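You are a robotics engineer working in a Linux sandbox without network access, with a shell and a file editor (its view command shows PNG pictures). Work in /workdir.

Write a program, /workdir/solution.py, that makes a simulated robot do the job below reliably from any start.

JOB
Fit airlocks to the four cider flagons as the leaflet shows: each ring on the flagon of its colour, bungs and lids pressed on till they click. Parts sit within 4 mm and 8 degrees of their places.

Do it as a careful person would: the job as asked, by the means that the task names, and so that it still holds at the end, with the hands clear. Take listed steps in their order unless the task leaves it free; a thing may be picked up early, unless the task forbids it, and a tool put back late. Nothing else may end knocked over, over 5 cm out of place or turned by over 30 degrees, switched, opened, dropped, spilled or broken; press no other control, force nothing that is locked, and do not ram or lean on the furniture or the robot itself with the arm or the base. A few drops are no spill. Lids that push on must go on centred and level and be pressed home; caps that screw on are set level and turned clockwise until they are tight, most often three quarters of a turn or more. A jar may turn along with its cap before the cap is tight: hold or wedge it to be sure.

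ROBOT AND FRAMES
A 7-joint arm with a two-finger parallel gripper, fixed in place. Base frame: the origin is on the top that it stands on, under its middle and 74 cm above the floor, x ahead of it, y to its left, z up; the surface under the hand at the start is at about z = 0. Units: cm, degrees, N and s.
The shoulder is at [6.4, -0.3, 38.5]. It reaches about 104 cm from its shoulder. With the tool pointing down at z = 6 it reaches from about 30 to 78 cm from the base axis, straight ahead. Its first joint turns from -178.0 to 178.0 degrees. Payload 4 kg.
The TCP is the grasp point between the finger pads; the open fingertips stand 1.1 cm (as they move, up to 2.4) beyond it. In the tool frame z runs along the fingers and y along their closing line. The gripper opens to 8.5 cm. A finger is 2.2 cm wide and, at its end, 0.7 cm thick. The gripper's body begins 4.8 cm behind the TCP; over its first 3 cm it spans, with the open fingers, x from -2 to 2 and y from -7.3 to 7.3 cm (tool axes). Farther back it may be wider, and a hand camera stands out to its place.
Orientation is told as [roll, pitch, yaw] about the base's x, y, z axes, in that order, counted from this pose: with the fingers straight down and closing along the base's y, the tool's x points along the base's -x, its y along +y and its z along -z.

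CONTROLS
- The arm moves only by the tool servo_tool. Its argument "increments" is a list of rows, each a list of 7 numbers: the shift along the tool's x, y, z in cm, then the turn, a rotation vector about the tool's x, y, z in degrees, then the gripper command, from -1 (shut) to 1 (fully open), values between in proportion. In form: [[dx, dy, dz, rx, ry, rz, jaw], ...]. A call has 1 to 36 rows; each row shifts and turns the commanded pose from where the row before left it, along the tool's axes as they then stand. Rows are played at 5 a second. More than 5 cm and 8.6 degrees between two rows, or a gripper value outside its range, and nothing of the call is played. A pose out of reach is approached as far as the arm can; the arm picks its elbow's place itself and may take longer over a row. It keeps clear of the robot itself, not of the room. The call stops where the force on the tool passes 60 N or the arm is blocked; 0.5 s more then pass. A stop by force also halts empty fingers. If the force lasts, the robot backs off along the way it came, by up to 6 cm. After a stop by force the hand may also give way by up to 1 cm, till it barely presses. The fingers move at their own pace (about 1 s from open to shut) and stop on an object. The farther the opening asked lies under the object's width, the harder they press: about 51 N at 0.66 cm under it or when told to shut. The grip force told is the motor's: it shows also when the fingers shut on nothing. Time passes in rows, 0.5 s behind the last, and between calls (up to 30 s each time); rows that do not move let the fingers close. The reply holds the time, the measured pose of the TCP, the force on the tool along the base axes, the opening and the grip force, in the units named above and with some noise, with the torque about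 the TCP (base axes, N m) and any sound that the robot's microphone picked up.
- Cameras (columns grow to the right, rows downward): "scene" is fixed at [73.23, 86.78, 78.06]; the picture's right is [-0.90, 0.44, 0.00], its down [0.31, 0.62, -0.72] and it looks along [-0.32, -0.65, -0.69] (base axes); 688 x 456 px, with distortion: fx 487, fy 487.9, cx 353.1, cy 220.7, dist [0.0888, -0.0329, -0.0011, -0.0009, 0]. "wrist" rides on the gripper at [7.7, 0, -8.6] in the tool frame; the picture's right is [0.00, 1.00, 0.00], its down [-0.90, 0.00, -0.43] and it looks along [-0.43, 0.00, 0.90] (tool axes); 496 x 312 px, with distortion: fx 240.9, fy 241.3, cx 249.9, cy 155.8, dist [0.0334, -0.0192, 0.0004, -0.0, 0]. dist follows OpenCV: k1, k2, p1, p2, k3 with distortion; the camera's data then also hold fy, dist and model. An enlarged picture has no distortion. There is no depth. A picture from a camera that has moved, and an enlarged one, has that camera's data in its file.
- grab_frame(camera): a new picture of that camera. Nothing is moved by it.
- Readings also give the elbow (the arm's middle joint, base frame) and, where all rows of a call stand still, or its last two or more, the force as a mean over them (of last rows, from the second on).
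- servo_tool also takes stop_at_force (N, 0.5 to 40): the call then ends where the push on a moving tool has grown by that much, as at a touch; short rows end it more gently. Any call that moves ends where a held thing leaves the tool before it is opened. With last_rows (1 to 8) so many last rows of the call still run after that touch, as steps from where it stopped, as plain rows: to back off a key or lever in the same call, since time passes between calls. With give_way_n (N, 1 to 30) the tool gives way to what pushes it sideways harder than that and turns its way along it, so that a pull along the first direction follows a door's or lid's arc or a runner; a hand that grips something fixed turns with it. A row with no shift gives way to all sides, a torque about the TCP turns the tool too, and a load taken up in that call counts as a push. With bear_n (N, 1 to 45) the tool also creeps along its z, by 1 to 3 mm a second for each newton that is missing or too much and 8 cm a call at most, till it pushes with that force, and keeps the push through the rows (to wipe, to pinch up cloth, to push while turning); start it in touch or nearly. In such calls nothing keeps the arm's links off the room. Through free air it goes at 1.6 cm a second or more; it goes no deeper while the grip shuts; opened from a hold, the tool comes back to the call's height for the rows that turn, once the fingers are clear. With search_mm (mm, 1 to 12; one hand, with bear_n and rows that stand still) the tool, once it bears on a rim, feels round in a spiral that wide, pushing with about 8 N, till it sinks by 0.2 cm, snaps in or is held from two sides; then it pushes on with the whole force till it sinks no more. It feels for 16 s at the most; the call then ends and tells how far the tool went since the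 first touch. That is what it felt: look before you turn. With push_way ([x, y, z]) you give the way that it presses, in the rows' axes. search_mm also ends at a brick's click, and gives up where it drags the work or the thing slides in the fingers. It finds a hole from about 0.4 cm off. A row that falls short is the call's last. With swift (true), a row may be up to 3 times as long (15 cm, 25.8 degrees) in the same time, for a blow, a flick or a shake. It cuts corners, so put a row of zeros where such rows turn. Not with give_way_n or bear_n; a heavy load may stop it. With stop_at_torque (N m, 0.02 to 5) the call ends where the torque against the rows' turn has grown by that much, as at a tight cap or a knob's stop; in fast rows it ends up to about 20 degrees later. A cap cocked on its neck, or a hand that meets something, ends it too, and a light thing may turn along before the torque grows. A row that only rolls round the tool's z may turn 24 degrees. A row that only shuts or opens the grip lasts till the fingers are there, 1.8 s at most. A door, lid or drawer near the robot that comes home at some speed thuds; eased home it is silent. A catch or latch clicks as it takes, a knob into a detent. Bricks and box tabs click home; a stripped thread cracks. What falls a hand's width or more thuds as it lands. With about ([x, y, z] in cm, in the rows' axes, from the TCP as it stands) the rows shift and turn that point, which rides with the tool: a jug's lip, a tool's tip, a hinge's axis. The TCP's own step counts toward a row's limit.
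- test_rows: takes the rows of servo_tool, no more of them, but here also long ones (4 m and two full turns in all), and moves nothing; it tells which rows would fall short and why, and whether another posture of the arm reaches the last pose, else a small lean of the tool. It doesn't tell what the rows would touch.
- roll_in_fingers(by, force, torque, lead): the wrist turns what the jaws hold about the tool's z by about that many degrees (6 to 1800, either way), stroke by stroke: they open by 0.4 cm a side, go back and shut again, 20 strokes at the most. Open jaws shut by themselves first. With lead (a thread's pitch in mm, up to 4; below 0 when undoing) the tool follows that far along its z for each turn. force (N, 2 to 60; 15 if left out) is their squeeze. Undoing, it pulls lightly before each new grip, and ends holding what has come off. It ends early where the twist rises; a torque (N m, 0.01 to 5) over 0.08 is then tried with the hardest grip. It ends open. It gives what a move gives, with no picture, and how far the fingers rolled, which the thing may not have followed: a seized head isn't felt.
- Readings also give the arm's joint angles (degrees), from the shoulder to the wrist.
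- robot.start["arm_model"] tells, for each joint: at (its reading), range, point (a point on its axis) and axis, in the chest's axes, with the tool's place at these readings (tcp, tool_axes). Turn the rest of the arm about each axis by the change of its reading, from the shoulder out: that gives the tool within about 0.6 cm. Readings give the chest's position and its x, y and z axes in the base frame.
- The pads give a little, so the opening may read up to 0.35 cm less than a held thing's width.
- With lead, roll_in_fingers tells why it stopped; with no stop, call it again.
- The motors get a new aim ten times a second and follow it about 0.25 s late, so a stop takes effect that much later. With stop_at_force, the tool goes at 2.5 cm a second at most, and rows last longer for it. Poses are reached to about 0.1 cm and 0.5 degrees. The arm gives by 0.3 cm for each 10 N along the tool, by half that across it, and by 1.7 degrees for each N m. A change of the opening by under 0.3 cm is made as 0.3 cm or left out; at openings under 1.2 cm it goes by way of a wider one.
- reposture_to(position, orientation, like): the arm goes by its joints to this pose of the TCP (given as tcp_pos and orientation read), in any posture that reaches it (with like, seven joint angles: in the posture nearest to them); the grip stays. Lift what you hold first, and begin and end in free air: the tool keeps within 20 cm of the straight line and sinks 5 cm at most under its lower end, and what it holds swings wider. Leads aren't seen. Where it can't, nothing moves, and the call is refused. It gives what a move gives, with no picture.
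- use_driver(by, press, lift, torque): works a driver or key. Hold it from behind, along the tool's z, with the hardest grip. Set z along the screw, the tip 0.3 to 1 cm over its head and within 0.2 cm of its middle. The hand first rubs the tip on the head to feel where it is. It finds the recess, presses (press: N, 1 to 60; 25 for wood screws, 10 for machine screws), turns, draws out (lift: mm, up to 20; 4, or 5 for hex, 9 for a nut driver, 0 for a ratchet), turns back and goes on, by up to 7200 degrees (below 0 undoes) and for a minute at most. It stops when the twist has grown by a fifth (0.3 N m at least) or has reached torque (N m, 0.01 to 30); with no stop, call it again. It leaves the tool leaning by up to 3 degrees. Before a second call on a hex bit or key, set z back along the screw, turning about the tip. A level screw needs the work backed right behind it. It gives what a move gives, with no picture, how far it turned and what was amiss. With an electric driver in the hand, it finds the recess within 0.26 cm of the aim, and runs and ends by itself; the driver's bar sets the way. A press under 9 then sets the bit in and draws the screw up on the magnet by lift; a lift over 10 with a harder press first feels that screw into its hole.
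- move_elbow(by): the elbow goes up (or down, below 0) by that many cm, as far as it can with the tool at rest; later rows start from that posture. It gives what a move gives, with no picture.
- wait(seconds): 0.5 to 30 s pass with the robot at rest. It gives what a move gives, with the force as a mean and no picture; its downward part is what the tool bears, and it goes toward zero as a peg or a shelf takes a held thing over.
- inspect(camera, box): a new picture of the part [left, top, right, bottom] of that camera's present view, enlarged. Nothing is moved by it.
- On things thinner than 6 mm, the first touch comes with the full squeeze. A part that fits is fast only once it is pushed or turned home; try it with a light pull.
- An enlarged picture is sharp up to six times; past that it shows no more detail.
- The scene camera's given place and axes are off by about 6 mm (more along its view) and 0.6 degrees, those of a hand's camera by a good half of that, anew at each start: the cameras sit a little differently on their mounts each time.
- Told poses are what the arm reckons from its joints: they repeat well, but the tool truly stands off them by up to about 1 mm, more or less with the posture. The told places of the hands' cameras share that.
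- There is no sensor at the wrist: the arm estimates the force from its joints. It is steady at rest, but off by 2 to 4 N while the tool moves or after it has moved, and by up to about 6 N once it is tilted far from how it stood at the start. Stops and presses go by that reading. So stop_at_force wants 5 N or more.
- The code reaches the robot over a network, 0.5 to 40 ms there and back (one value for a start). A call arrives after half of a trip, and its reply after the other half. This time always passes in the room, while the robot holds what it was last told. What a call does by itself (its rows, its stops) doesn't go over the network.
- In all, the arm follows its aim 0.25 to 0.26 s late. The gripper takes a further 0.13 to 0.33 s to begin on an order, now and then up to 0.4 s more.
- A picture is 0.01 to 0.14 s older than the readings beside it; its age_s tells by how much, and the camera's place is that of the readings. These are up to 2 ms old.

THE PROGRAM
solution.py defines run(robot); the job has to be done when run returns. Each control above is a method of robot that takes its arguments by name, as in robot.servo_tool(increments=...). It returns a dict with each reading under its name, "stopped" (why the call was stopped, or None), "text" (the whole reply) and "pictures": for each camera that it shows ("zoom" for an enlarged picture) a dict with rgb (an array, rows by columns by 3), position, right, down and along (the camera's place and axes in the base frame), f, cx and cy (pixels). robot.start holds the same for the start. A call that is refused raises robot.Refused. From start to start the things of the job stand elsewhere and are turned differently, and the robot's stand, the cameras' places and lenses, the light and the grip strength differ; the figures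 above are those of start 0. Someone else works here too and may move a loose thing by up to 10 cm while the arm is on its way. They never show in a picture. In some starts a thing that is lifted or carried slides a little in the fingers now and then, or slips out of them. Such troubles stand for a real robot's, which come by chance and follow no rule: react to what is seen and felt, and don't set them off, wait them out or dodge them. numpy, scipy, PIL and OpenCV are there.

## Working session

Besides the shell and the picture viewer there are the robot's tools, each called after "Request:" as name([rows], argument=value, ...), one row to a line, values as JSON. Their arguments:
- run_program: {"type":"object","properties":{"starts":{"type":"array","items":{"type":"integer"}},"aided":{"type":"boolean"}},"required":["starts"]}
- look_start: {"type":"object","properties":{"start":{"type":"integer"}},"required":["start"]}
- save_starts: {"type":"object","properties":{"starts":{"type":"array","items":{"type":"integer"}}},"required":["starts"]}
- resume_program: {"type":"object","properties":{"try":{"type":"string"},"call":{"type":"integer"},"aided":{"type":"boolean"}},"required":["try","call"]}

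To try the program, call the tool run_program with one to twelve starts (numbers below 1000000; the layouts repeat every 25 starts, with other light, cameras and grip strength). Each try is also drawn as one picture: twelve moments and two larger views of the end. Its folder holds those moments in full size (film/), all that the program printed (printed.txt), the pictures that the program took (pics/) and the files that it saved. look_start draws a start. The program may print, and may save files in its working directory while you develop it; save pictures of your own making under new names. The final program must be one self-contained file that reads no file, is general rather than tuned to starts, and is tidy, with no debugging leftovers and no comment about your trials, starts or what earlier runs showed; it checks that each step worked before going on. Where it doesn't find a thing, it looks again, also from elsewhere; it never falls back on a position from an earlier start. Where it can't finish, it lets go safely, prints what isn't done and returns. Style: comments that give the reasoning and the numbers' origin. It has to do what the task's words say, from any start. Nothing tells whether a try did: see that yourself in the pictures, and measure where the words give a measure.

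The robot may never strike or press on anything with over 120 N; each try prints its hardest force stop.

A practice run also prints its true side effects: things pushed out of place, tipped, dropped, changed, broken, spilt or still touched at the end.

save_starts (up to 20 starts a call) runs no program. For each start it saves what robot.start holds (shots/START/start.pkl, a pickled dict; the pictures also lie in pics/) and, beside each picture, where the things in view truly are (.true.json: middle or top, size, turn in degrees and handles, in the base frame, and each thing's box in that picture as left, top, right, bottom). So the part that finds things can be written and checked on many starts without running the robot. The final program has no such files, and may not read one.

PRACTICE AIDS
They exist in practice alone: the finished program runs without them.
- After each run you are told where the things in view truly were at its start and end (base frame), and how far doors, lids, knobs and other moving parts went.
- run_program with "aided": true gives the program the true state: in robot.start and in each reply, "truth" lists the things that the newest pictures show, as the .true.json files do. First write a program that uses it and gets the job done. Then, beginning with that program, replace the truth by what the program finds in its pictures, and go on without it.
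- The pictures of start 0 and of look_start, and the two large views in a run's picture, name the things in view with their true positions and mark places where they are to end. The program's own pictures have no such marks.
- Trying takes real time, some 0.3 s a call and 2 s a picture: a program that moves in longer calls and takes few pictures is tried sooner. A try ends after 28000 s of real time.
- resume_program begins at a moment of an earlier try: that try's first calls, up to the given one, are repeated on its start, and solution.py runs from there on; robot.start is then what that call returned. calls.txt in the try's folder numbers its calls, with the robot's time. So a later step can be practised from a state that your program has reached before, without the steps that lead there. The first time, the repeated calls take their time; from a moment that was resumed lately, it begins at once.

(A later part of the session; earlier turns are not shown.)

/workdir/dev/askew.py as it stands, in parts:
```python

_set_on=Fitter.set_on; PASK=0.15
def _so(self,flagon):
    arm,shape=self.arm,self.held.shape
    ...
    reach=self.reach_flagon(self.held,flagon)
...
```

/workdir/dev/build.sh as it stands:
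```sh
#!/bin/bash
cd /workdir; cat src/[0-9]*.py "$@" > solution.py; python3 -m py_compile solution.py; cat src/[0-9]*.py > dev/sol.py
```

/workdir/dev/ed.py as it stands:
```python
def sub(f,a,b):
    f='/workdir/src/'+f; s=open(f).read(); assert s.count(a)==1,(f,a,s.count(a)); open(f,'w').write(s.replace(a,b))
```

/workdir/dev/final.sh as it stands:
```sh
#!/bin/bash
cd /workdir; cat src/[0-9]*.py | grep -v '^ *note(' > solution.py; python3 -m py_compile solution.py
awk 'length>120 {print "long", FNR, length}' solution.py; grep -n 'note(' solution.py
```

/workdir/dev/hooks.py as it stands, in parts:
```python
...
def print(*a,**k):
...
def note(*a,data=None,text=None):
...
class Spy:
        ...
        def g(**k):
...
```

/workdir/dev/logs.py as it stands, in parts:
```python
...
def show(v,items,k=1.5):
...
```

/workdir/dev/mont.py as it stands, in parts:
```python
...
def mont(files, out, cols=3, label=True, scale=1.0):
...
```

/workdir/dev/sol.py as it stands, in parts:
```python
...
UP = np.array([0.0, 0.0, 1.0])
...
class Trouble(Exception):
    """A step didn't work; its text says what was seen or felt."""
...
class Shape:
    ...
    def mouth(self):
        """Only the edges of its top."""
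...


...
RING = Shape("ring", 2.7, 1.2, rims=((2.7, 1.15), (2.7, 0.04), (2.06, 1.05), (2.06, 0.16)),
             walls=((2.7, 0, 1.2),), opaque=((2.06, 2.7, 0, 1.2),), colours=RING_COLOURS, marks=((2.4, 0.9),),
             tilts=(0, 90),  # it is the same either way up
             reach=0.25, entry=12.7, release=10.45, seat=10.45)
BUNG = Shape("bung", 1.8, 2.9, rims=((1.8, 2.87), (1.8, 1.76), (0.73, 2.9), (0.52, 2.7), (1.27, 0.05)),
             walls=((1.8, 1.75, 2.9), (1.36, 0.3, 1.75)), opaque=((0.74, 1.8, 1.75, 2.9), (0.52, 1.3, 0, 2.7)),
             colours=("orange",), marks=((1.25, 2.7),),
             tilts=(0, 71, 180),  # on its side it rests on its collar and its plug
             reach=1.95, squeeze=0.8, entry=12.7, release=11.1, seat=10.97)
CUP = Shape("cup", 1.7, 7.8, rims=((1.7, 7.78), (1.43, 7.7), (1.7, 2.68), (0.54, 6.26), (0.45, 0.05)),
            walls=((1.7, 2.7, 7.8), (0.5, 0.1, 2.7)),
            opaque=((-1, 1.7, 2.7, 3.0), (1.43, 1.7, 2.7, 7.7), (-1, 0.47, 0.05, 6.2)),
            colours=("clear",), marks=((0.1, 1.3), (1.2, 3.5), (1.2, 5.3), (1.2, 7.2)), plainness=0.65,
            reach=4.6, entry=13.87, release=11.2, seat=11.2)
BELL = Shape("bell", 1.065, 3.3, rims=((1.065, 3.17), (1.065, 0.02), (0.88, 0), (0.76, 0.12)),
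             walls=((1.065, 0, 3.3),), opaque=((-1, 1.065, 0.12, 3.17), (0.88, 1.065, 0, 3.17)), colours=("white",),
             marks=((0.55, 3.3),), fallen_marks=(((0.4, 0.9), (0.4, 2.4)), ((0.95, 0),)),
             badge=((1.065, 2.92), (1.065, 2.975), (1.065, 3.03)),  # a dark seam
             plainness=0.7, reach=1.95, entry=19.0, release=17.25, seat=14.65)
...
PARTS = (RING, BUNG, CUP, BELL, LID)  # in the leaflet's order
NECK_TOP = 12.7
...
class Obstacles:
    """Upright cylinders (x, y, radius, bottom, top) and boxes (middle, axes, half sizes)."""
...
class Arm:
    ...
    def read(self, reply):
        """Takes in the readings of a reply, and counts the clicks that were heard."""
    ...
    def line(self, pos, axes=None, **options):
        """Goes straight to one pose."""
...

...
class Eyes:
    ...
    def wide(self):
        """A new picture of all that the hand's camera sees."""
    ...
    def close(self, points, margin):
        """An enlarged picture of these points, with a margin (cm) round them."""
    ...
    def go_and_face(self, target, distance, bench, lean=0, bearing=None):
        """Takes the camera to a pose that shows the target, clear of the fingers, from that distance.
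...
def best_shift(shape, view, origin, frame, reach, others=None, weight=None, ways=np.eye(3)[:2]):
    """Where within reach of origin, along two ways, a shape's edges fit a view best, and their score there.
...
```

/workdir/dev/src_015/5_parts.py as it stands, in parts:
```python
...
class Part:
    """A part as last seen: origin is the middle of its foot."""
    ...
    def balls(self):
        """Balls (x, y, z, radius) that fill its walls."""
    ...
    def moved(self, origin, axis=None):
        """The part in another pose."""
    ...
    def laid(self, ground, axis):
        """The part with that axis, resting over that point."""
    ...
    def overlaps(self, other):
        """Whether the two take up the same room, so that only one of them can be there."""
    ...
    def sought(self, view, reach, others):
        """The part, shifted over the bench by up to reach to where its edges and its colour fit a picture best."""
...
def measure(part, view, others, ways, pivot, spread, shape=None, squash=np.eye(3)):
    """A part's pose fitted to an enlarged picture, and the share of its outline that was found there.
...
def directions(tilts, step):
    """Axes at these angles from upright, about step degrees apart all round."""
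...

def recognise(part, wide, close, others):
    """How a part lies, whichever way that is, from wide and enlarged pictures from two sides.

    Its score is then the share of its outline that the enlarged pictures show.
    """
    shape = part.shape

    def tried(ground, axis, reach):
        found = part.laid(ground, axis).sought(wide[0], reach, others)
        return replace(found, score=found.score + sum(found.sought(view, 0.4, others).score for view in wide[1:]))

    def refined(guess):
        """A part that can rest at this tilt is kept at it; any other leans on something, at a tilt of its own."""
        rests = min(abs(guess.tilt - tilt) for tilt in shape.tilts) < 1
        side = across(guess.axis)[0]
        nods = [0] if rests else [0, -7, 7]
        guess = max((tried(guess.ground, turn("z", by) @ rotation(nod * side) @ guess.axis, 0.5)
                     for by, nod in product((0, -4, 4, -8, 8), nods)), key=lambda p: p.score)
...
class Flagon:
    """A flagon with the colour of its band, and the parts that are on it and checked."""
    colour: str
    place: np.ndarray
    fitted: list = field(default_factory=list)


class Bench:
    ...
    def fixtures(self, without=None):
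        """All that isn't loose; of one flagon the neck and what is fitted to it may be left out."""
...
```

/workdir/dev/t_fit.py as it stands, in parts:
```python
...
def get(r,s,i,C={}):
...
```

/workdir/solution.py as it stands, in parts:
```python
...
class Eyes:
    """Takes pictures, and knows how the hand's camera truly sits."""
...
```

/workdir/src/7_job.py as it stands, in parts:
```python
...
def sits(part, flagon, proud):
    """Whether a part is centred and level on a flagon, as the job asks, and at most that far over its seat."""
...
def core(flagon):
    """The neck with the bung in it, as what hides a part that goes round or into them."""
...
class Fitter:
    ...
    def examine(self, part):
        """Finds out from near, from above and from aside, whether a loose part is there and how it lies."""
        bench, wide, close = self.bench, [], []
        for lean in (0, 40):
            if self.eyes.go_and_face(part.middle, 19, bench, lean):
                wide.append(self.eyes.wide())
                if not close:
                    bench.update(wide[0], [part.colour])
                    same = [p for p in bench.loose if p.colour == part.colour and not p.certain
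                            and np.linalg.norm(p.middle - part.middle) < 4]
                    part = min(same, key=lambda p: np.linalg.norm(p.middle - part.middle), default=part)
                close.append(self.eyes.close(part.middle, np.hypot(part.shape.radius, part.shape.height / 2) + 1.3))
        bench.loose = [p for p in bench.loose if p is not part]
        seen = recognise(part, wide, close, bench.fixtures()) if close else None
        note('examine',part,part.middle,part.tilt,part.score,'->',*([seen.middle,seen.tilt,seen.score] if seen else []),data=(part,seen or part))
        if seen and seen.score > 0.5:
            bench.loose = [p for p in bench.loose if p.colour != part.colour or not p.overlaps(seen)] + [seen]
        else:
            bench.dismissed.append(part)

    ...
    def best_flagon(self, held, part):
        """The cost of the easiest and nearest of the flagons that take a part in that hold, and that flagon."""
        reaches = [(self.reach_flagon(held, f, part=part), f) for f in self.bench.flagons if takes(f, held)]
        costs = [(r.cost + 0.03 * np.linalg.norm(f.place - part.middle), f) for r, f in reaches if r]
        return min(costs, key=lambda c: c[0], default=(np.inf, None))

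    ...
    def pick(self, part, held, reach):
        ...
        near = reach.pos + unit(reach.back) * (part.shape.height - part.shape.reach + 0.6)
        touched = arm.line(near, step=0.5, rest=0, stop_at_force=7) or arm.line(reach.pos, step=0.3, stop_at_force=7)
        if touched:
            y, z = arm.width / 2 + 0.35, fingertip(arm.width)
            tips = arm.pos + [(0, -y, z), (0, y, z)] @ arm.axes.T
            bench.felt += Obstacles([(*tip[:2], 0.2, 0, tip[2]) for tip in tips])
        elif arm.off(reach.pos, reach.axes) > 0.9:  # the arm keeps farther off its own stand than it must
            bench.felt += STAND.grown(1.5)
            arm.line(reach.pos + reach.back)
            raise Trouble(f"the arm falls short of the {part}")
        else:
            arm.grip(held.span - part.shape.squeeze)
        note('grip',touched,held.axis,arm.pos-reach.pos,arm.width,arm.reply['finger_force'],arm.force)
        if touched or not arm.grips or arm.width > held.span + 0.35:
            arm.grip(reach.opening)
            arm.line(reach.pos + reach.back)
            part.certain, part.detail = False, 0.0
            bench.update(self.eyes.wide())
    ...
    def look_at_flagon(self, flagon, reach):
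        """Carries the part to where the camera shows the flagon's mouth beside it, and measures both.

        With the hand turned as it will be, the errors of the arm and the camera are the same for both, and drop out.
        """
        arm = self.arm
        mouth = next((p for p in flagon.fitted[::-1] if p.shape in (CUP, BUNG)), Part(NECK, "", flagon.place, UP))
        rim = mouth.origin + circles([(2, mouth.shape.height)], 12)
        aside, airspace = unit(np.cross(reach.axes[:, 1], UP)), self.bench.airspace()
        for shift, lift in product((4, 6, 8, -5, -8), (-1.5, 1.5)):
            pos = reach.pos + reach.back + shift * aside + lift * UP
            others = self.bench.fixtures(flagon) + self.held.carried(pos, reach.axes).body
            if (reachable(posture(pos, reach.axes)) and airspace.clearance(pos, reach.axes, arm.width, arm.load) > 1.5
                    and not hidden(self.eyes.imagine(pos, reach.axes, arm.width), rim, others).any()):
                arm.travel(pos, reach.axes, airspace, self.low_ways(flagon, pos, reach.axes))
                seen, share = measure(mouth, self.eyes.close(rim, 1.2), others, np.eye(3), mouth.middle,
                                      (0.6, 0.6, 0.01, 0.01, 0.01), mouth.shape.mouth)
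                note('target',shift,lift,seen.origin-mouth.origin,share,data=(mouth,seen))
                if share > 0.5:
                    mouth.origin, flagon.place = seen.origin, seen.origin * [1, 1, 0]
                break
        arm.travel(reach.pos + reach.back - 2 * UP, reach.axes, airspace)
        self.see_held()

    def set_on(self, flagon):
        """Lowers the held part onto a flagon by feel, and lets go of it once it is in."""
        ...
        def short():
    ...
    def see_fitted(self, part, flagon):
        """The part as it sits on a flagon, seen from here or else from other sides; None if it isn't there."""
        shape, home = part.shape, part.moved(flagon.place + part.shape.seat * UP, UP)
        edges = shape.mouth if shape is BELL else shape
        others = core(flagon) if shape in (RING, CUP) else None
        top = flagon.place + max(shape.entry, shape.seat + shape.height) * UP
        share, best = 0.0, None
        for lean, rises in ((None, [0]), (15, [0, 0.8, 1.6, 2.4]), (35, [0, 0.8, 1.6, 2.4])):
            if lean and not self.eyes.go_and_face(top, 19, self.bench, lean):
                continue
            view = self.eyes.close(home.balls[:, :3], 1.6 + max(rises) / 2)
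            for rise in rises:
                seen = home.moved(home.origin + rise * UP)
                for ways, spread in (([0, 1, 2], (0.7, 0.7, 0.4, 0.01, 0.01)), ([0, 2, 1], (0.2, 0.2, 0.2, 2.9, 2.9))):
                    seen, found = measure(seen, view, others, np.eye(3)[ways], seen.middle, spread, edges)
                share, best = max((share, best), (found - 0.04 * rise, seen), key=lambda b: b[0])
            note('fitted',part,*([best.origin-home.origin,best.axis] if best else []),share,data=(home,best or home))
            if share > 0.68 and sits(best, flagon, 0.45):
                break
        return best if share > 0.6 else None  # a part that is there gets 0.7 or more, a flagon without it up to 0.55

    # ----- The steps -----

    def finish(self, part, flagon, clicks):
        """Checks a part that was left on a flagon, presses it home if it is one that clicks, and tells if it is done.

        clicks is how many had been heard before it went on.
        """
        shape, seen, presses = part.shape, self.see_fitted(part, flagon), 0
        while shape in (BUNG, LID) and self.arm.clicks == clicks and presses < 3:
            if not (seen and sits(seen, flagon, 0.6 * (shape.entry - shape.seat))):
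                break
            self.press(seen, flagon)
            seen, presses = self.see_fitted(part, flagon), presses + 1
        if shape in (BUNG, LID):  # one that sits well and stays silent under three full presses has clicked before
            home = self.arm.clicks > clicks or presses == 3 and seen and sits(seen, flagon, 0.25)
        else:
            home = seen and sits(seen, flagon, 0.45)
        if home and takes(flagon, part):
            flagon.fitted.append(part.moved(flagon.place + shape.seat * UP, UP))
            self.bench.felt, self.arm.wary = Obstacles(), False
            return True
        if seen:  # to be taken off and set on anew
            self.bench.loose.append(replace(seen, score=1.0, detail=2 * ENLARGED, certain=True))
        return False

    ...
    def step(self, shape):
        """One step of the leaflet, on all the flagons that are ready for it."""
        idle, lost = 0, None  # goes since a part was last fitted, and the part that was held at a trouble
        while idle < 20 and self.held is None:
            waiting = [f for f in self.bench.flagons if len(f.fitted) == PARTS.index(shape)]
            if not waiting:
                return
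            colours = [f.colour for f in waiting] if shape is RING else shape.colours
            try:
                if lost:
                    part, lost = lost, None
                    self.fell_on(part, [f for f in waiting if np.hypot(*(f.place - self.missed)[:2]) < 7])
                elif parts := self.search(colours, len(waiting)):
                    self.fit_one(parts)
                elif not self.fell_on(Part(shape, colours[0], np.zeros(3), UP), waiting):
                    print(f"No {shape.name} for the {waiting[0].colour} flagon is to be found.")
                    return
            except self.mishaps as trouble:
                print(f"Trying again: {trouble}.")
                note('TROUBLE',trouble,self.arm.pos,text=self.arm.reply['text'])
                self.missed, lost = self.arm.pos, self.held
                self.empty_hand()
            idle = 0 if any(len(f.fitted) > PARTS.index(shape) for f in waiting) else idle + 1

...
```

View /tmp/m.png

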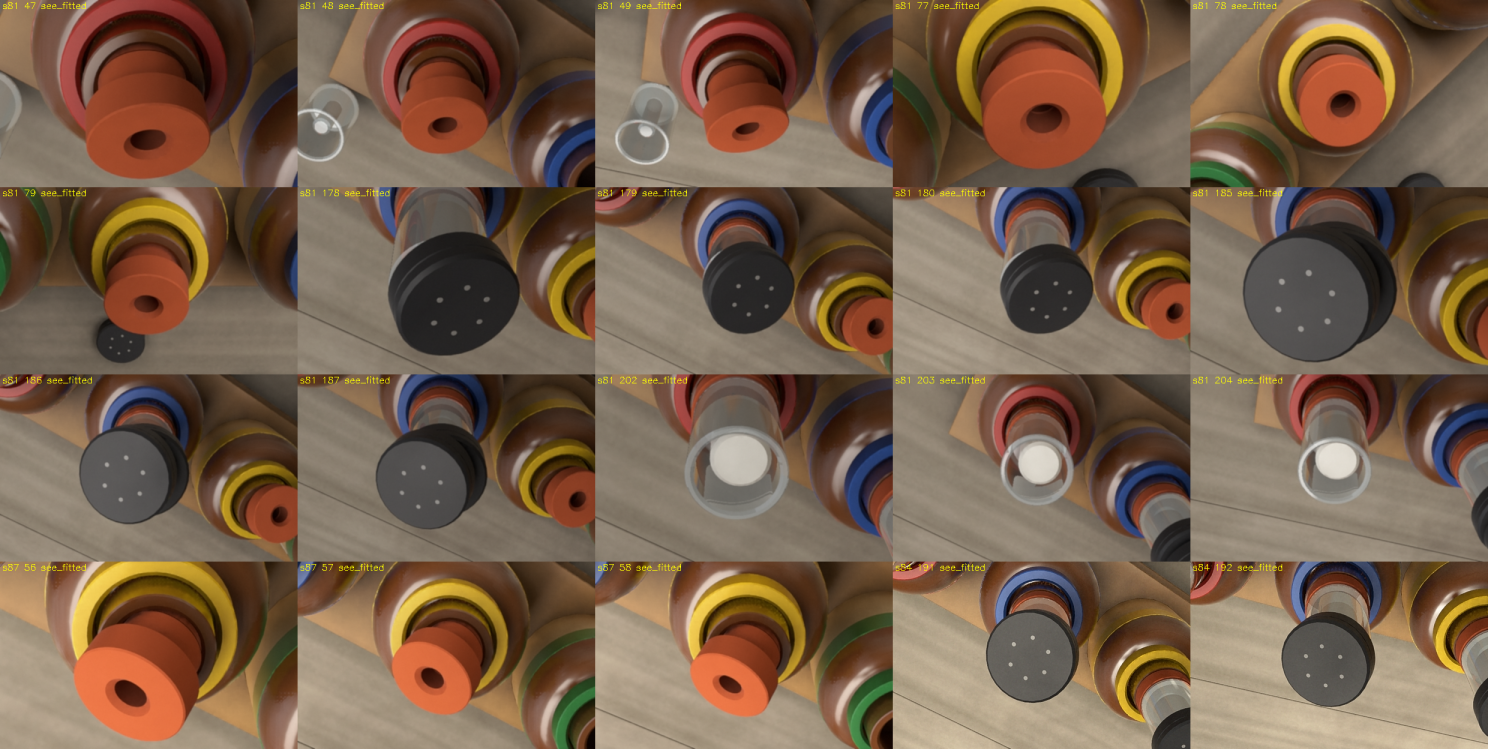

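```bash
cd /workdir && for s in 81 87; do grep -B5 -A2 "STOP" runs/015_start$s/dev.txt | cut -c1-230; echo; done; cat runs/013_start*/dev.txt runs/014_start*/dev.txt | grep "] target" | awk '{print $NF}' | sort -n | head -12 | tr '\n' ' '
```

```text
[517|63] hover bung [42.52 24.17  0.  ] [-0.02 -0.01  0.  ] [-0. -0.  1.] 0.96
[528|63] grip None [ 0.  0. -1.] [-0.05  0.13 -0.02] 3.23 20.9 [-1.3  0.4  0.3]
[541|64] target 4 -1.5 [0.06 0.04 0.  ] 0.37
[544|65] held bung [-0.02  0.01 -0.11] 0.02 0.78 3.23
[550|65] down stop [0.04 0.02 1.73] [-3.5 -0.4  0. ] 3.21 2
[565|65] STOP stopped in row 2: the force on the tool passed its limit at 60 N (the  [34.25 -5.2  16.82] [-0.9  0.1 -1.2] ['fit_one', '_so', 'set_on', 'feel_down', 'follow']
[565|65] feel [0.01 0.12 1.59] [-0.9  0.1 -1.2] ['the tool went since the first touch: [0.0, 0.1, -0.1]', 'stops so far: 1, the hardest at 60 N', 'stopped in row 2: the force on the tool passed its limit at 60 N (the readings are 
[565|66] held bung [-0.09 -0.02 -1.27] 0.93 0.6 3.21

0.6 0.62 0.68 0.7 0.72 0.72 0.74 0.74 0.74 0.74 0.78 0.78 
```

```bash
cd /workdir && head -c 600 runs/015_start87/calls.txt; grep -n -i "stop" runs/015_start87/calls.txt | grep -v stop_at | head; sed -n '/ASKEW bung/,+45p' runs/015_start87/dev.txt | cut -c1-250 | grep -E "stop|feel|TROUBLE|DROP|target" | head -30
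```

```text
1 0.1 s grab_frame
2 9.4 s servo_tool
3 10.8 s servo_tool
4 10.8 s grab_frame
5 20.0 s servo_tool
6 22.6 s servo_tool
7 22.6 s grab_frame
8 30.2 s servo_tool
9 30.2 s grab_frame
10 35.5 s servo_tool
11 35.5 s grab_frame
12 43.3 s servo_tool
13 47.0 s servo_tool
14 47.1 s grab_frame
15 54.3 s servo_tool
16 54.3 s grab_frame
17 59.1 s servo_tool
18 59.2 s grab_frame
19 67.0 s servo_tool
20 72.5 s servo_tool
21 72.6 s grab_frame
22 80.4 s servo_tool
23 82.3 s servo_tool
24 82.4 s grab_frame
25 90.2 s servo_tool
26 92.9 s servo_tool
27 93.0 s grab_frame
28 97.0 s servo_tool
29 97.0 s grab_frame
30[470|58] TROUBLE the bung isn't home [34.13 -5.23 23.88] []
[541|64] target 4 -1.5 [0.06 0.04 0.  ] 0.37
[550|65] down stop [0.04 0.02 1.73] [-3.5 -0.4  0. ] 3.21 2
[565|65] STOP stopped in row 2: the force on the tool passed its limit at 60 N (the  [34.25 -5.2  16.82] [-0.9  0.1 -1.2] ['fit_one', '_so', 'set_on', 'feel_down', 'follow']
[565|65] feel [0.01 0.12 1.59] [-0.9  0.1 -1.2] ['the tool went since the first touch: [0.0, 0.1, -0.1]', 'stops so far: 1, the hardest at 60 N', 'stopped in row 2: the force on the tool passed its limit at 60 N (the readings are from after the stop)
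[570|67] target 4 -1.5 [-0.01 -0.24  0.  ] 0.25
[578|68] down stop [ 0.01 -0.02  2.35] [-1.4  0.   1. ] 3.21 2
[581|69] target 4 -1.5 [-0.25 -0.03  0.  ] 0.27
[590|70] down stop [-0.09 -0.15  2.87] [-2.7 -0.9  4.4] 3.21 3
[593|71] target 4 -1.5 [-0.03 -0.23 -0.  ] 0.24
[601|72] down stop [ 0.01 -0.03  2.88] [-2.3 -0.5  4.6] 3.21 3
[603|72] TROUBLE the bung doesn't go on [34.32 -5.23 19.25] ['stops so far: 3, the hardest at 62 N']
```

```bash
cd /workdir && python3 - <<'E'
import sys; sys.path.insert(0,'dev')
from ed import sub
sub('5_parts.py','''def recognise(part, wide, close, others):
    """How a part lies, whichever way that is, from wide and enlarged pictures from two sides.

    Its score is then the share of its outline that the enlarged pictures show.
    """
    shape = part.shape

    def tried(ground, axis, reach):
        found = part.laid(ground, axis).sought(wide[0], reach, others)
''','''def sitting(home, view, others, anyhow):
    """A part that should be at home on a flagon, as an enlarged picture shows it, and the share of its outline found.

    With `anyhow`, it is also sought in the poses in which it can stick: proud of its seat, and cocked by up to 30.
    """
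    shape, guesses = home.shape, []
    edges = shape.mouth if shape is BELL else shape
    rises = np.arange(0, min(shape.entry - shape.seat, 2.4) + 0.5, 0.55)
    for rise, axis in product(rises, directions((0, 10, 20, 30), 11)) if anyhow else ():
        guess = home.moved(home.origin + rise * UP, axis)
        origin, score = best_shift(edges, view, guess.origin, guess.frame, 0.6, others)
        guesses.append((score, guess.moved(origin)))
    fits = []
    for seen in [home] + [guess for _, guess in sorted(guesses, key=lambda g: -g[0])[:4]]:
        for ways, spread in (([0, 1, 2], (0.7, 0.7, 0.4, 0.01, 0.01)), ([0, 2, 1], (0.2, 0.2, 0.2, 2.9, 2.9))):
            seen, share = measure(seen, view, others, np.eye(3)[ways], seen.middle, spread, edges)
        fits.append((seen, share - 0.04 * np.linalg.norm(seen.middle - home.middle)))  # at a tie, it is home
    return max(fits, key=lambda f: f[1])


def recognise(part, wide, close, others, known):
    """How a part lies, whichever way that is, from wide and enlarged pictures from two sides.

    Its score is then the share of its outline that the enlarged pictures show. It is none of the known parts.
    """
    shape = part.shape

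    def tried(ground, axis, reach):
        found = part.laid(ground, axis).sought(wide[0], reach, others)
        if any(np.linalg.norm(found.middle - other.middle) < 1.5 for other in known):
            return replace(found, origin=part.laid(ground, axis).origin, score=0.0)
''')
sub('7_job.py','''        seen = recognise(part, wide, close, bench.fixtures()) if close else None
''','''        known = [p for p in bench.loose if p.certain and p.colour == part.colour]
        seen = recognise(part, wide, close, bench.fixtures(), known) if close else None
''')
sub('7_job.py','''        if seen and seen.score > 0.5:
''','''        if seen and seen.score > 0.5 and all(np.linalg.norm(seen.middle - p.middle) > 1.0 for p in known):
''')
sub('7_job.py','''            bench.loose = [p for p in bench.loose if p.colour != part.colour or not p.overlaps(seen)] + [seen]
''','''            bench.loose = [p for p in bench.loose if p.colour != part.colour or p.certain or not p.overlaps(seen)]
            bench.loose.append(seen)
''')
s=open('src/7_job.py').read()
a=s.index("        edges = shape.mouth if shape is BELL else shape\n"); b=s.index("    # ----- The steps -----")
s=s[:a]+'''        others = core(flagon) if shape in (RING, CUP) else None
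        top = flagon.place + max(shape.entry, shape.seat + shape.height) * UP
        best, share = None, 0.0
        for lean in (0, 15, 35):
            if lean and not self.eyes.go_and_face(top, 19, self.bench, lean):
                continue
            view = self.eyes.close(home.balls[:, :3], 2.8 if lean else 1.6)
            best, share = max((best, share), sitting(home, view, others, lean > 0), key=lambda b: b[1])
            note('fitted',part,*([best.origin-home.origin,best.axis] if best else []),share,data=(home,best or home))
            if share > 0.68 and sits(best, flagon, 0.45):
                break
        return best if share > 0.6 else None  # a part that is there gets 0.7 or more, a flagon without it up to 0.55

'''+s[b:]
open('src/7_job.py','w').write(s)
E
dev/build.sh dev/hooks.py
cat > dev/t_sit.py <<'E'
import sys; sys.path.insert(0,'/workdir/dev')
from t_fit import *
from multiprocessing import Pool
SH={s.name:s for s in PARTS}
def one(a):
    r,s,i,name=a; v=get(r,s,i); d=get.__defaults__[0][r,s]
    n,c,o,ax=[x[2][0] for x in d['data'] if x[0]=='fitted' and x[1]==i][0]
    sh=SH[name or n]; home=Part(sh,c,np.r_[o[:2],sh.seat],UP)
    others=None
    if sh in (RING,CUP):
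        others=Obstacles([(*o[:2],1.85,0,NECK_TOP)])
        if sh is CUP: others+=Part(BUNG,'',np.r_[o[:2],BUNG.seat],UP).body
    t=time.time(); p,share=sitting(home,v,others,True)
    return f"{s}:{i} {sh.name} {share:.2f} {(p.origin-home.origin).round(2)} t{p.tilt:.0f} {time.time()-t:.1f}s", show(v,[(sh,p.origin,p.frame)],.6)
if __name__=='__main__':
    L=[('015',81,i,None) for i in (48,49,78,79,179,180,186,187,203,204)]+[('015',87,57,None),('015',87,58,None)]+[('015',78,i,None) for i in (144,145,177,178,162,163)]+[('015',84,191,None),('015',84,192,None)]
    R=Pool(2).map(one,L)
    for r in R: print(r[0])
    mont([r[1] for r in R],'/tmp/m.png',5)
E
OMP_NUM_THREADS=1 python3 dev/t_sit.py
```

```text
81:48 bung 0.80 [ 0.5  -0.05  1.29] t30 7.1s
81:49 bung 0.81 [ 0.44 -0.01  1.18] t29 7.0s
81:78 bung 0.87 [-0.18  0.22  0.8 ] t17 7.1s
81:79 bung 0.79 [-0.18  0.19  0.83] t16 7.4s
81:179 lid 0.84 [-0.24 -0.22  0.37] t18 6.9s
81:180 lid 0.87 [-0.23 -0.21  0.4 ] t18 6.7s
81:186 lid 0.85 [0.28 0.52 1.36] t15 6.9s
81:187 lid 0.81 [0.3  0.5  1.41] t15 6.8s
81:203 lid 0.48 [ 0.39  0.27 -0.2 ] t29 7.1s
81:204 lid 0.36 [ 0.76 -0.05  0.13] t31 7.2s
87:57 bung 0.89 [ 0.17 -0.43  1.27] t29 7.0s
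87:58 bung 0.86 [ 0.1  -0.36  1.11] t28 6.9s
78:144 lid 0.81 [-0.02 -0.2   0.33] t18 6.5s
78:145 lid 0.83 [-0.02 -0.16  0.34] t20 6.6s
78:177 lid 0.86 [-0.17 -0.02  0.32] t16 6.1s
78:178 lid 0.91 [-0.17 -0.03  0.35] t16 6.7s
78:162 lid 0.59 [ 0.26  0.61 -0.01] t32 7.0s
78:163 lid 0.41 [-0.78  0.5   0.66] t29 6.8s
84:191 lid 0.96 [0.17 0.12 0.31] t18 6.1s
84:192 lid 0.90 [0.14 0.18 0.33] t18 5.9s
```

```bash
cd /workdir && python3 - <<'E'
import sys; sys.path.insert(0,'dev')
from ed import sub
sub('5_parts.py','''        fits.append((seen, share - 0.04 * np.linalg.norm(seen.middle - home.middle)))  # at a tie, it is home
''','''        # Of many poses one fits by chance, so those far from home count for a little less.
        fits.append((seen, share - 0.04 * np.linalg.norm(seen.middle - home.middle) - 0.002 * seen.tilt))
''')
sub('5_parts.py','''    fitted: list = field(default_factory=list)
''','''    fitted: list = field(default_factory=list)
    doubts: int = 0  # how often its mouth has seemed blocked since a part was last fitted to it
''')
sub('7_job.py','''                    mouth.origin, flagon.place = seen.origin, seen.origin * [1, 1, 0]
                break
''','''                    mouth.origin, flagon.place = seen.origin, seen.origin * [1, 1, 0]
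                elif flagon.doubts < 2:  # a free mouth gets 0.6 or more; after two more looks, the touch has to tell
                    flagon.doubts += 1
                    raise Trouble(f"something seems to lie on the {flagon.colour} flagon")
                break
''')
sub('7_job.py','''        costs = [(r.cost + 0.03 * np.linalg.norm(f.place - part.middle), f) for r, f in reaches if r]
''','''        costs = [(r.cost + 0.03 * np.linalg.norm(f.place - part.middle) + 9 * f.doubts, f) for r, f in reaches if r]
''')
sub('7_job.py','''            self.bench.felt, self.arm.wary = Obstacles(), False
''','''            self.bench.felt, self.arm.wary, flagon.doubts = Obstacles(), False, 0
''')
sub('7_job.py','''np.hypot(*(f.place - self.missed)[:2]) < 7])''','''np.hypot(*(f.place - self.missed)[:2]) < 10])''')
sub('7_job.py','''            arm.line(reach.pos + reach.back)
        raise Trouble(f"the {self.held} doesn't go on")''','''            blocked = short() > depth + 0.35
            arm.line(reach.pos + reach.back)
            if blocked:
                raise Trouble(f"the {self.held} meets something over the {flagon.colour} flagon's mouth")
        raise Trouble(f"the {self.held} doesn't go on")''')
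E
grep -h "] down stop" runs/013_start*/dev.txt runs/014_start*/dev.txt | awk '{gsub(/\[/," ");gsub(/\]/," "); print $6}' | sort -n | awk '{a[NR]=$1} END{for(i=1;i<=NR;i+=int(NR/25)+1) printf "%s ",a[i]; print a[NR]}'; grep -h -B3 "] down stop" runs/013_start*/dev.txt runs/014_start*/dev.txt | grep -E "held|down" | awk '/held/{n=$3; if(n!~/bung|cup|bell|lid/) n="ring"} /down stop/{gsub(/\[/," ");gsub(/\]/," "); if($6>m[n]) m[n]=$6} END{for(k in m) print k,m[k]}'
```

```text
-0.1 -0. 0.02 0.03 0.04 0.05 0.06 0.07 0.08 0.1 0.12 0.15 0.21 0.42 0.49 0.69 0.9 0.97 1.01 2.11 2.26 2.31 2.36 2.47 2.51
bung 1.36
bell 2.22
lid 0.54
ring 0.4
cup 2.51
```

```bash
cd /workdir && python3 - <<'E'
import sys; sys.path.insert(0,'dev')
from ed import sub
sub('7_job.py','''            blocked = short() > depth + 0.35
            arm.line(reach.pos + reach.back)
            if blocked:
                raise Trouble(f"the {self.held} meets something over the {flagon.colour} flagon's mouth")
''','''            arm.line(reach.pos + reach.back)
''')
sub('7_job.py','''# a free mouth gets 0.6 or more; after two more looks, the touch has to tell''','''# a free mouth gets 0.6 or more; if nothing turns up there, touch has to tell''')
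E
cat > dev/blind.py <<'E'

_scene=Eyes.scene
def _blind(self):
    v=_scene(self); v.rgb=v.rgb*0+np.float32([205,190,165]); return v
Eyes.scene=_blind
E
dev/build.sh dev/hooks.py dev/askew.py dev/blind.py; cp -r src dev/src_019; python3 -c "import runpy; runpy.run_path('solution.py')" && echo ok
```

```text
ok
```

Request:
run_program(starts=[75,102,107,104,111,106])

```text
start 75: the program ran to its end; ended at 168 s after 56 calls; force stops 0; side effects: ca ring3 is still touched; picture: runs/019_start75/film.png
truly, at the start (base frame, cm): airlock cup middle [62.8, 14.6, 3.9], turned 31.0 degrees; airlock cup middle [74.7, 42.6, 1.7], turned -24.0 degrees; float bell middle [45.4, -3.1, 1.7], turned 49.0 degrees; airlock cup middle [63.9, 1.8, 3.9], turned -55.0 degrees; rubber bung middle [56.8, 4.9, 1.5], turned 83.0 degrees; airlock lid middle [45.8, -14.4, 0.7], turned 150.0 degrees; airlock lid middle [53.9, -3.3, 0.7], turned -72.0 degrees; rubber bung middle [49.2, 32.7, 1.5], turned -6.0 degrees; leaflet middle [69.4, -14.9, 13.3], turned -135.0 degrees
truly, at the end (base frame, cm): neck ring middle [18.0, -3.9, 0.6], turned 55.0 degrees; neck ring middle [33.4, 14.0, 10.5], turned 152.0 degrees; airlock cup middle [63.9, 1.8, 3.9], turned -55.0 degrees; neck ring middle [14.7, -18.7, 0.6], turned -36.0 degrees; float bell middle [28.2, -5.2, 1.7], turned 77.0 degrees; rubber bung middle [56.8, 4.9, 1.5], turned 83.0 degrees; airlock lid middle [45.8, -14.4, 0.7], turned 150.0 degrees
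CRASH

start 102: the program ran to its end; ended at 154 s after 55 calls; force stops 0; side effects: ca ring3 is still touched; picture: runs/019_start102/film.png
truly, at the start (base frame, cm): neck ring middle [8.3, -27.8, 0.6], turned 21.0 degrees; airlock cup middle [41.0, 4.8, 3.9], turned 38.0 degrees; float bell middle [45.2, -30.9, 1.7], turned 4.0 degrees; neck ring middle [-11.9, -37.5, 0.6], turned -168.0 degrees; airlock cup middle [44.4, -12.0, 3.9], turned 156.0 degrees; float bell middle [34.1, -42.9, 1.7], turned -136.0 degrees; neck ring middle [25.8, -41.4, 0.6], turned -136.0 degrees; airlock cup middle [42.2, -39.2, 3.9], turned 12.0 degrees; float bell middle [44.3, -6.2, 1.7], turned 36.0 degrees; neck ring middle [7.8, -15.7, 0.6], turned 86.0 degrees; airlock cup middle [76.4, -27.2, 3.9], turned -99.0 degrees; float bell middle [35.8, -13.5, 1.7], turned -145.0 degrees; rubber bung middle [48.2, 6.2, 1.5], turned -113.0 degrees; airlock lid middle [6.0, -36.4, 0.7], turned 122.0 degrees; rubber bung middle [50.0, -38.2, 1.5], turned 0.0 degrees; airlock lid middle [16.1, -35.3, 0.7], turned -34.0 degrees
truly, at the end (base frame, cm): neck ring middle [8.3, -27.8, 0.6], turned 21.0 degrees; airlock cup middle [41.0, 4.8, 3.9], turned 38.0 degrees; float bell middle [45.2, -30.9, 1.7], turned 4.0 degrees; neck ring middle [-11.9, -37.5, 0.6], turned -168.0 degrees; airlock cup middle [44.4, -12.0, 3.9], turned 156.0 degrees; float bell middle [34.1, -42.9, 1.7], turned -136.0 degrees; neck ring middle [25.7, -41.3, 10.4], turned -136.0 degrees; airlock cup middle [42.2, -39.2, 3.9], turned 12.0 degrees; float bell middle [44.3, -6.2, 1.7], turned 36.0 degrees; neck ring middle [7.8, -15.7, 0.6], turned 86.0 degrees; airlock cup middle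 [76.4, -27.2, 3.9], turned -99.0 degrees; float bell middle [35.8, -13.5, 1.7], turned -145.0 degrees; rubber bung middle [48.2, 6.2, 1.5], turned -113.0 degrees; airlock lid middle [6.0, -36.4, 0.7], turned 122.0 degrees; rubber bung middle [50.0, -38.2, 1.5], turned 0.0 degrees; airlock lid middle [16.1, -35.3, 0.7], turned -34.0 degrees
CRASH

start 107: the program ran to its end; ended at 149 s after 52 calls; force stops 0; side effects: ca ring3 is still touched; picture: runs/019_start107/film.png
truly, at the start (base frame, cm): neck ring middle [81.0, 26.0, 0.6], turned 51.0 degrees; airlock cup middle [35.4, -7.2, 1.7], turned 52.0 degrees; float bell middle [44.9, -20.6, 1.7], turned 143.0 degrees; neck ring middle [70.1, 41.5, 0.6], turned 72.0 degrees; airlock cup middle [57.8, 3.1, 3.9], turned -175.0 degrees; float bell middle [59.3, 9.9, 1.7], turned -140.0 degrees; neck ring middle [58.7, 44.0, 0.6], turned -94.0 degrees; airlock cup middle [30.8, 15.4, 3.9], turned 24.0 degrees; float bell middle [67.9, 7.2, 1.7], turned -93.0 degrees; neck ring middle [83.5, 38.0, 0.6], turned -100.0 degrees; airlock cup middle [36.1, 23.9, 3.9], turned 135.0 degrees; float bell middle [67.2, -7.6, 1.7], turned 112.0 degrees; rubber bung middle [36.1, -12.2, 1.5], turned 75.0 degrees; airlock lid middle [75.4, 4.2, 0.7], turned 55.0 degrees; rubber bung middle [42.2, -7.3, 1.5], turned -136.0 degrees; airlock lid middle [77.2, 54.7, 0.7], turned 112.0 degrees
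truly, at the end (base frame, cm): neck ring middle [81.0, 26.0, 0.6], turned 51.0 degrees; airlock cup middle [35.4, -7.2, 1.7], turned 52.0 degrees; float bell middle [44.9, -20.6, 1.7], turned 143.0 degrees; neck ring middle [70.1, 41.5, 0.6], turned 72.0 degrees; airlock cup middle [57.8, 3.1, 3.9], turned -175.0 degrees; float bell middle [59.3, 9.9, 1.7], turned -140.0 degrees; neck ring middle [58.7, 43.8, 10.3], turned -94.0 degrees; airlock cup middle [30.8, 15.4, 3.9], turned 24.0 degrees; float bell middle [67.9, 7.2, 1.7], turned -93.0 degrees; neck ring middle [83.5, 38.0, 0.6], turned -100.0 degrees; airlock cup middle [36.1, 23.9, 3.9], turned 135.0 degrees; float bell middle [67.2, -7.6, 1.7], turned 112.0 degrees; rubber bung middle [36.1, -12.2, 1.5], turned 75.0 degrees; airlock lid middle [75.4, 4.2, 0.7], turned 55.0 degrees; rubber bung middle [42.2, -7.3, 1.5], turned -136.0 degrees; airlock lid middle [77.2, 54.7, 0.7], turned 112.0 degrees
CRASH

start 104: the program ran to its end; ended at 152 s after 51 calls; force stops 0; side effects: ca ring3 is still touched; picture: runs/019_start104/film.png
truly, at the start (base frame, cm): neck ring middle [29.5, 30.2, 0.6], turned 143.0 degrees; airlock cup middle [69.4, 53.7, 3.9], turned -47.0 degrees; float bell middle [32.6, 23.4, 1.7], turned 116.0 degrees; neck ring middle [39.1, -7.9, 0.6], turned -163.0 degrees; airlock cup middle [63.4, 20.4, 3.9], turned 70.0 degrees; float bell middle [42.0, 43.1, 1.7], turned 93.0 degrees; neck ring middle [50.3, 8.5, 0.6], turned 104.0 degrees; airlock cup middle [83.4, 28.6, 3.9], turned -175.0 degrees; float bell middle [65.4, 10.3, 1.7], turned 84.0 degrees; neck ring middle [44.1, 0.9, 0.6], turned -114.0 degrees; airlock cup middle [68.7, 29.9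, 3.9], turned -98.0 degrees; float bell middle [60.0, 11.8, 1.7], turned 100.0 degrees; rubber bung middle [59.5, 47.9, 1.5], turned -164.0 degrees; airlock lid middle [43.2, 32.5, 0.7], turned -74.0 degrees; rubber bung middle [38.1, 36.9, 1.5], turned -92.0 degrees; airlock lid middle [56.3, 1.1, 0.7], turned -150.0 degrees
truly, at the end (base frame, cm): neck ring middle [29.5, 30.2, 0.6], turned 143.0 degrees; airlock cup middle [69.4, 53.7, 3.9], turned -47.0 degrees; float bell middle [32.6, 23.4, 1.7], turned 116.0 degrees; neck ring middle [39.1, -7.9, 0.6], turned -163.0 degrees; airlock cup middle [63.4, 20.4, 3.9], turned 70.0 degrees; float bell middle [42.0, 43.1, 1.7], turned 93.0 degrees; neck ring middle [50.3, 8.5, 10.3], turned 104.0 degrees; airlock cup middle [83.4, 28.6, 3.9], turned -175.0 degrees; float bell middle [65.4, 10.3, 1.7], turned 84.0 degrees; neck ring middle [44.1, 0.9, 0.6], turned -114.0 degrees; airlock cup middle [68.7, 29.9, 3.9], turned -98.0 degrees; float bell middle [60.0, 11.8, 1.7], turned 100.0 degrees; rubber bung middle [59.5, 47.9, 1.5], turned -164.0 degrees; airlock lid middle [43.2, 32.5, 0.7], turned -74.0 degrees; rubber bung middle [38.1, 36.9, 1.5], turned -92.0 degrees; airlock lid middle [56.3, 1.1, 0.7], turned -150.0 degrees
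CRASH

start 111: the program ran to its end; ended at 154 s after 51 calls; force stops 0; side effects: ca ring2 is still touched; picture: runs/019_start111/film.png
truly, at the start (base frame, cm): neck ring middle [23.4, -37.0, 0.6], turned -84.0 degrees; airlock cup middle [35.9, 25.5, 3.9], turned -56.0 degrees; float bell middle [63.3, 27.4, 1.7], turned 74.0 degrees; neck ring middle [35.3, -24.2, 0.6], turned -12.0 degrees; airlock cup middle [72.5, 29.2, 3.9], turned -172.0 degrees; float bell middle [20.2, -11.8, 1.7], turned 160.0 degrees; neck ring middle [28.6, -18.2, 0.6], turned 143.0 degrees; airlock cup middle [53.2, 26.5, 3.9], turned 117.0 degrees; float bell middle [33.7, 15.5, 1.7], turned 19.0 degrees; neck ring middle [22.0, -1.2, 0.6], turned -8.0 degrees; airlock cup middle [49.7, 33.0, 3.9], turned -155.0 degrees; float bell middle [41.5, -16.7, 1.7], turned -4.0 degrees; rubber bung middle [53.9, 36.8, 1.5], turned -41.0 degrees; airlock lid middle [15.9, 9.3, 0.7], turned -90.0 degrees; rubber bung middle [42.8, 21.7, 1.5], turned 91.0 degrees; airlock lid middle [49.3, -8.5, 0.7], turned -29.0 degrees
truly, at the end (base frame, cm): neck ring middle [23.4, -37.0, 0.6], turned -84.0 degrees; airlock cup middle [35.9, 25.5, 3.9], turned -56.0 degrees; float bell middle [63.3, 27.4, 1.7], turned 74.0 degrees; neck ring middle [35.2, -24.0, 10.3], turned -13.0 degrees; airlock cup middle [72.5, 29.2, 3.9], turned -172.0 degrees; float bell middle [20.2, -11.8, 1.7], turned 160.0 degrees; neck ring middle [28.6, -18.2, 0.6], turned 143.0 degrees; airlock cup middle [53.2, 26.5, 3.9], turned 117.0 degrees; float bell middle [33.7, 15.5, 1.7], turned 19.0 degrees; neck ring middle [22.0, -1.2, 0.6], turned -8.0 degrees; airlock cup middle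 [49.7, 33.0, 3.9], turned -155.0 degrees; float bell middle [41.5, -16.7, 1.7], turned -4.0 degrees; rubber bung middle [53.9, 36.8, 1.5], turned -41.0 degrees; airlock lid middle [15.9, 9.3, 0.7], turned -90.0 degrees; rubber bung middle [42.8, 21.7, 1.5], turned 91.0 degrees; airlock lid middle [49.3, -8.5, 0.7], turned -29.0 degrees
CRASH

start 106: the program ran to its end; ended at 150 s after 50 calls; force stops 0; side effects: ca ring3 is still touched; picture: runs/019_start106/film.png
truly, at the start (base frame, cm): neck ring middle [37.4, 16.8, 0.6], turned 179.0 degrees; airlock cup middle [72.2, 39.8, 3.9], turned 75.0 degrees; float bell middle [26.4, -14.8, 1.7], turned 26.0 degrees; neck ring middle [16.5, -9.5, 0.6], turned -130.0 degrees; airlock cup middle [62.2, 42.0, 3.9], turned -145.0 degrees; float bell middle [51.7, -19.1, 1.7], turned -155.0 degrees; neck ring middle [21.1, -17.8, 0.6], turned -128.0 degrees; airlock cup middle [52.5, 23.2, 3.9], turned 4.0 degrees; float bell middle [60.5, 23.9, 1.7], turned 164.0 degrees; neck ring middle [21.1, -32.3, 0.6], turned -166.0 degrees; airlock cup middle [80.8, 9.6, 3.9], turned -27.0 degrees; float bell middle [47.6, -21.0, 1.7], turned 152.0 degrees; rubber bung middle [62.8, 3.5, 1.5], turned -135.0 degrees; airlock lid middle [21.3, 12.3, 0.7], turned 87.0 degrees; rubber bung middle [42.7, 31.6, 1.5], turned -154.0 degrees; airlock lid middle [47.9, -8.3, 0.7], turned 123.0 degrees
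truly, at the end (base frame, cm): neck ring middle [37.4, 16.8, 0.6], turned 179.0 degrees; airlock cup middle [72.2, 39.8, 3.9], turned 75.0 degrees; float bell middle [29.0, -19.4, 1.7], turned 26.0 degrees; neck ring middle [16.5, -9.5, 0.6], turned -130.0 degrees; airlock cup middle [62.2, 42.0, 3.9], turned -145.0 degrees; float bell middle [51.7, -19.1, 1.7], turned -155.0 degrees; neck ring middle [22.3, -18.0, 10.4], turned -128.0 degrees; airlock cup middle [52.5, 23.2, 3.9], turned 4.0 degrees; float bell middle [60.5, 23.9, 1.7], turned 164.0 degrees; neck ring middle [21.1, -32.3, 0.6], turned -166.0 degrees; airlock cup middle [80.8, 9.6, 3.9], turned -27.0 degrees; float bell middle [47.6, -21.0, 1.7], turned 152.0 degrees; rubber bung middle [62.8, 3.5, 1.5], turned -135.0 degrees; airlock lid middle [21.3, 12.3, 0.7], turned 87.0 degrees; rubber bung middle [42.7, 31.6, 1.5], turned -154.0 degrees; airlock lid middle [47.9, -8.3, 0.7], turned 123.0 degrees
CRASH
```

```bash
cd /workdir && tail -8 runs/019_start75/dev.txt | cut -c1-150; for s in 75 102 107 104 111 106; do grep -E "\] (row|rig|necks|survey)" runs/019_start$s/dev.txt | cut -c1-210 | sed 's/\[.*\] \(r\|n\|s\)/\1/' | tr '\n' ';'; echo; done
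```

```text
    if not self.finish(self.set_on(flagon), flagon, clicks):
                       ~~~~~~~~~~~^^^^^^^^
  File "solution.py", line 2093, in _so
    if shape is CUP or RNG.random()>PASK*(2 if shape is LID else 1): return _set_on(self,flagon)
                       ^^^
NameError: name 'RNG' is not defined. Did you mean: 'RING'?

[168|21] real 139.55 cpu 35.04 [0, 0, 0, 0]
row [43.9 11.5] 43.5 0.62;rig 0.62 0.38 0.64;rig 0.62 0.38 0.64;rig 0.62 0.84 0.64;rig 0.62 0.84 0.71;rig 0.62 0.84 0.84;necks 0.64;survey [-0.19 -0.12 -0.45 -0.32 -0.   -0.03] [('green', [34.4, 2.2]), ('yellow', [41.2, 8.8]), ('blue', [47.8, 15.5]), ('red', [54.4, 22.1])] [4, 4, 4, 4, 4] [('bell', [20.9, 25.8, 1.6], 1.11), ('cup',;
row [ 34.9 -23.3] 0.0 0.67;rig 0.67 0.3 0.51;rig 0.67 0.36 0.51;rig 0.67 0.88 0.51;rig 0.67 0.88 0.65;rig 0.67 0.88 0.86;necks 0.77;survey [-0.36  0.03  0.12  0.39 -0.16  0.31] [('green', [20.9, -23.0]), ('yellow', [30.3, -23.0]), ('blue', [39.6, -23.0]), ('red', [49.0, -23.0])] [4, 4, 4, 4, 4] [];
row [54.7 16.3] 43.5 0.61;rig 0.61 0.37 0.42;rig 0.61 0.88 0.44;rig 0.61 0.88 0.44;rig 0.61 0.88 0.84;necks 0.67;survey [-0.01  0.15 -0.21 -0.2  -0.01 -0.07] [('green', [64.4, 26.1]), ('yellow', [57.8, 19.5]), ('blue', [51.2, 12.9]), ('red', [44.6, 6.2])] [4, 4, 4, 4, 4] [('cup', [35.5, -7.2, 1.7], 0.91)];
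row [51.1 25.9] 46.5 0.6;row [51.1 25.9] 46.5 0.6;row [52.3 25.9] 43.5 0.72;rig 0.72 0.75 0.84;necks 0.7;survey [ 0.03  0.02 -0.21 -0.45 -0.03  0.29] [('green', [41.8, 16.3]), ('yellow', [48.5, 22.9]), ('blue', [55.1, 29.5]), ('red', [61.7, 36.1])] [4, 4, 4, 4, 4] [];
row [40.9  0.7] 43.5 0.71;rig 0.71 0.42 0.85;rig 0.71 0.42 0.85;rig 0.71 0.89 0.85;necks 0.56;survey [ 0.29  0.1  -0.09 -0.17  0.65 -0.18] [('green', [30.9, -8.5]), ('yellow', [37.5, -1.9]), ('blue', [44.2, 4.7]), ('red', [50.8, 11.4])] [4, 4, 4, 4, 4] [];
row [45.1  5.5] 45.0 0.61;rig 0.61 0.44 0.86;rig 0.61 0.44 0.86;rig 0.61 0.85 0.86;necks 0.8;survey [ 0.47  0.12  0.25  0.03  0.02 -0.32] [('green', [34.7, -4.9]), ('yellow', [41.3, 1.8]), ('blue', [47.9, 8.4]), ('red', [54.6, 15.0])] [4, 4, 4, 4, 4] [];
```

```bash
cd /workdir && sed -i 's/^_set_on=Fitter.set_on; PASK=0.15/RNG=np.random.default_rng(int(time.time()*1e3)%2**31); _set_on=Fitter.set_on; PASK=0.18/' dev/askew.py && dev/build.sh dev/hooks.py dev/askew.py && cat > dev/names.py <<'E'
# crude undefined-name check
import ast,sys,builtins
t=ast.parse(open(sys.argv[1]).read()); d=set(dir(builtins))
for n in ast.walk(t):
    if isinstance(n,ast.Name) and isinstance(n.ctx,(ast.Store,ast.Del)): d.add(n.id)
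    elif isinstance(n,(ast.FunctionDef,ast.ClassDef)): d.add(n.name)
    elif isinstance(n,ast.arg): d.add(n.arg)
    elif isinstance(n,ast.alias): d.add((n.asname or n.name).split('.')[0])
    elif isinstance(n,ast.ExceptHandler) and n.name: d.add(n.name)
print('undefined:',sorted({n.id for n in ast.walk(t) if isinstance(n,ast.Name) and n.id not in d}))
E
echo 'python3 dev/names.py solution.py' >> dev/build.sh; echo 'python3 dev/names.py solution.py' >> dev/final.sh; python3 dev/names.py solution.py
```

```text
undefined: []
```

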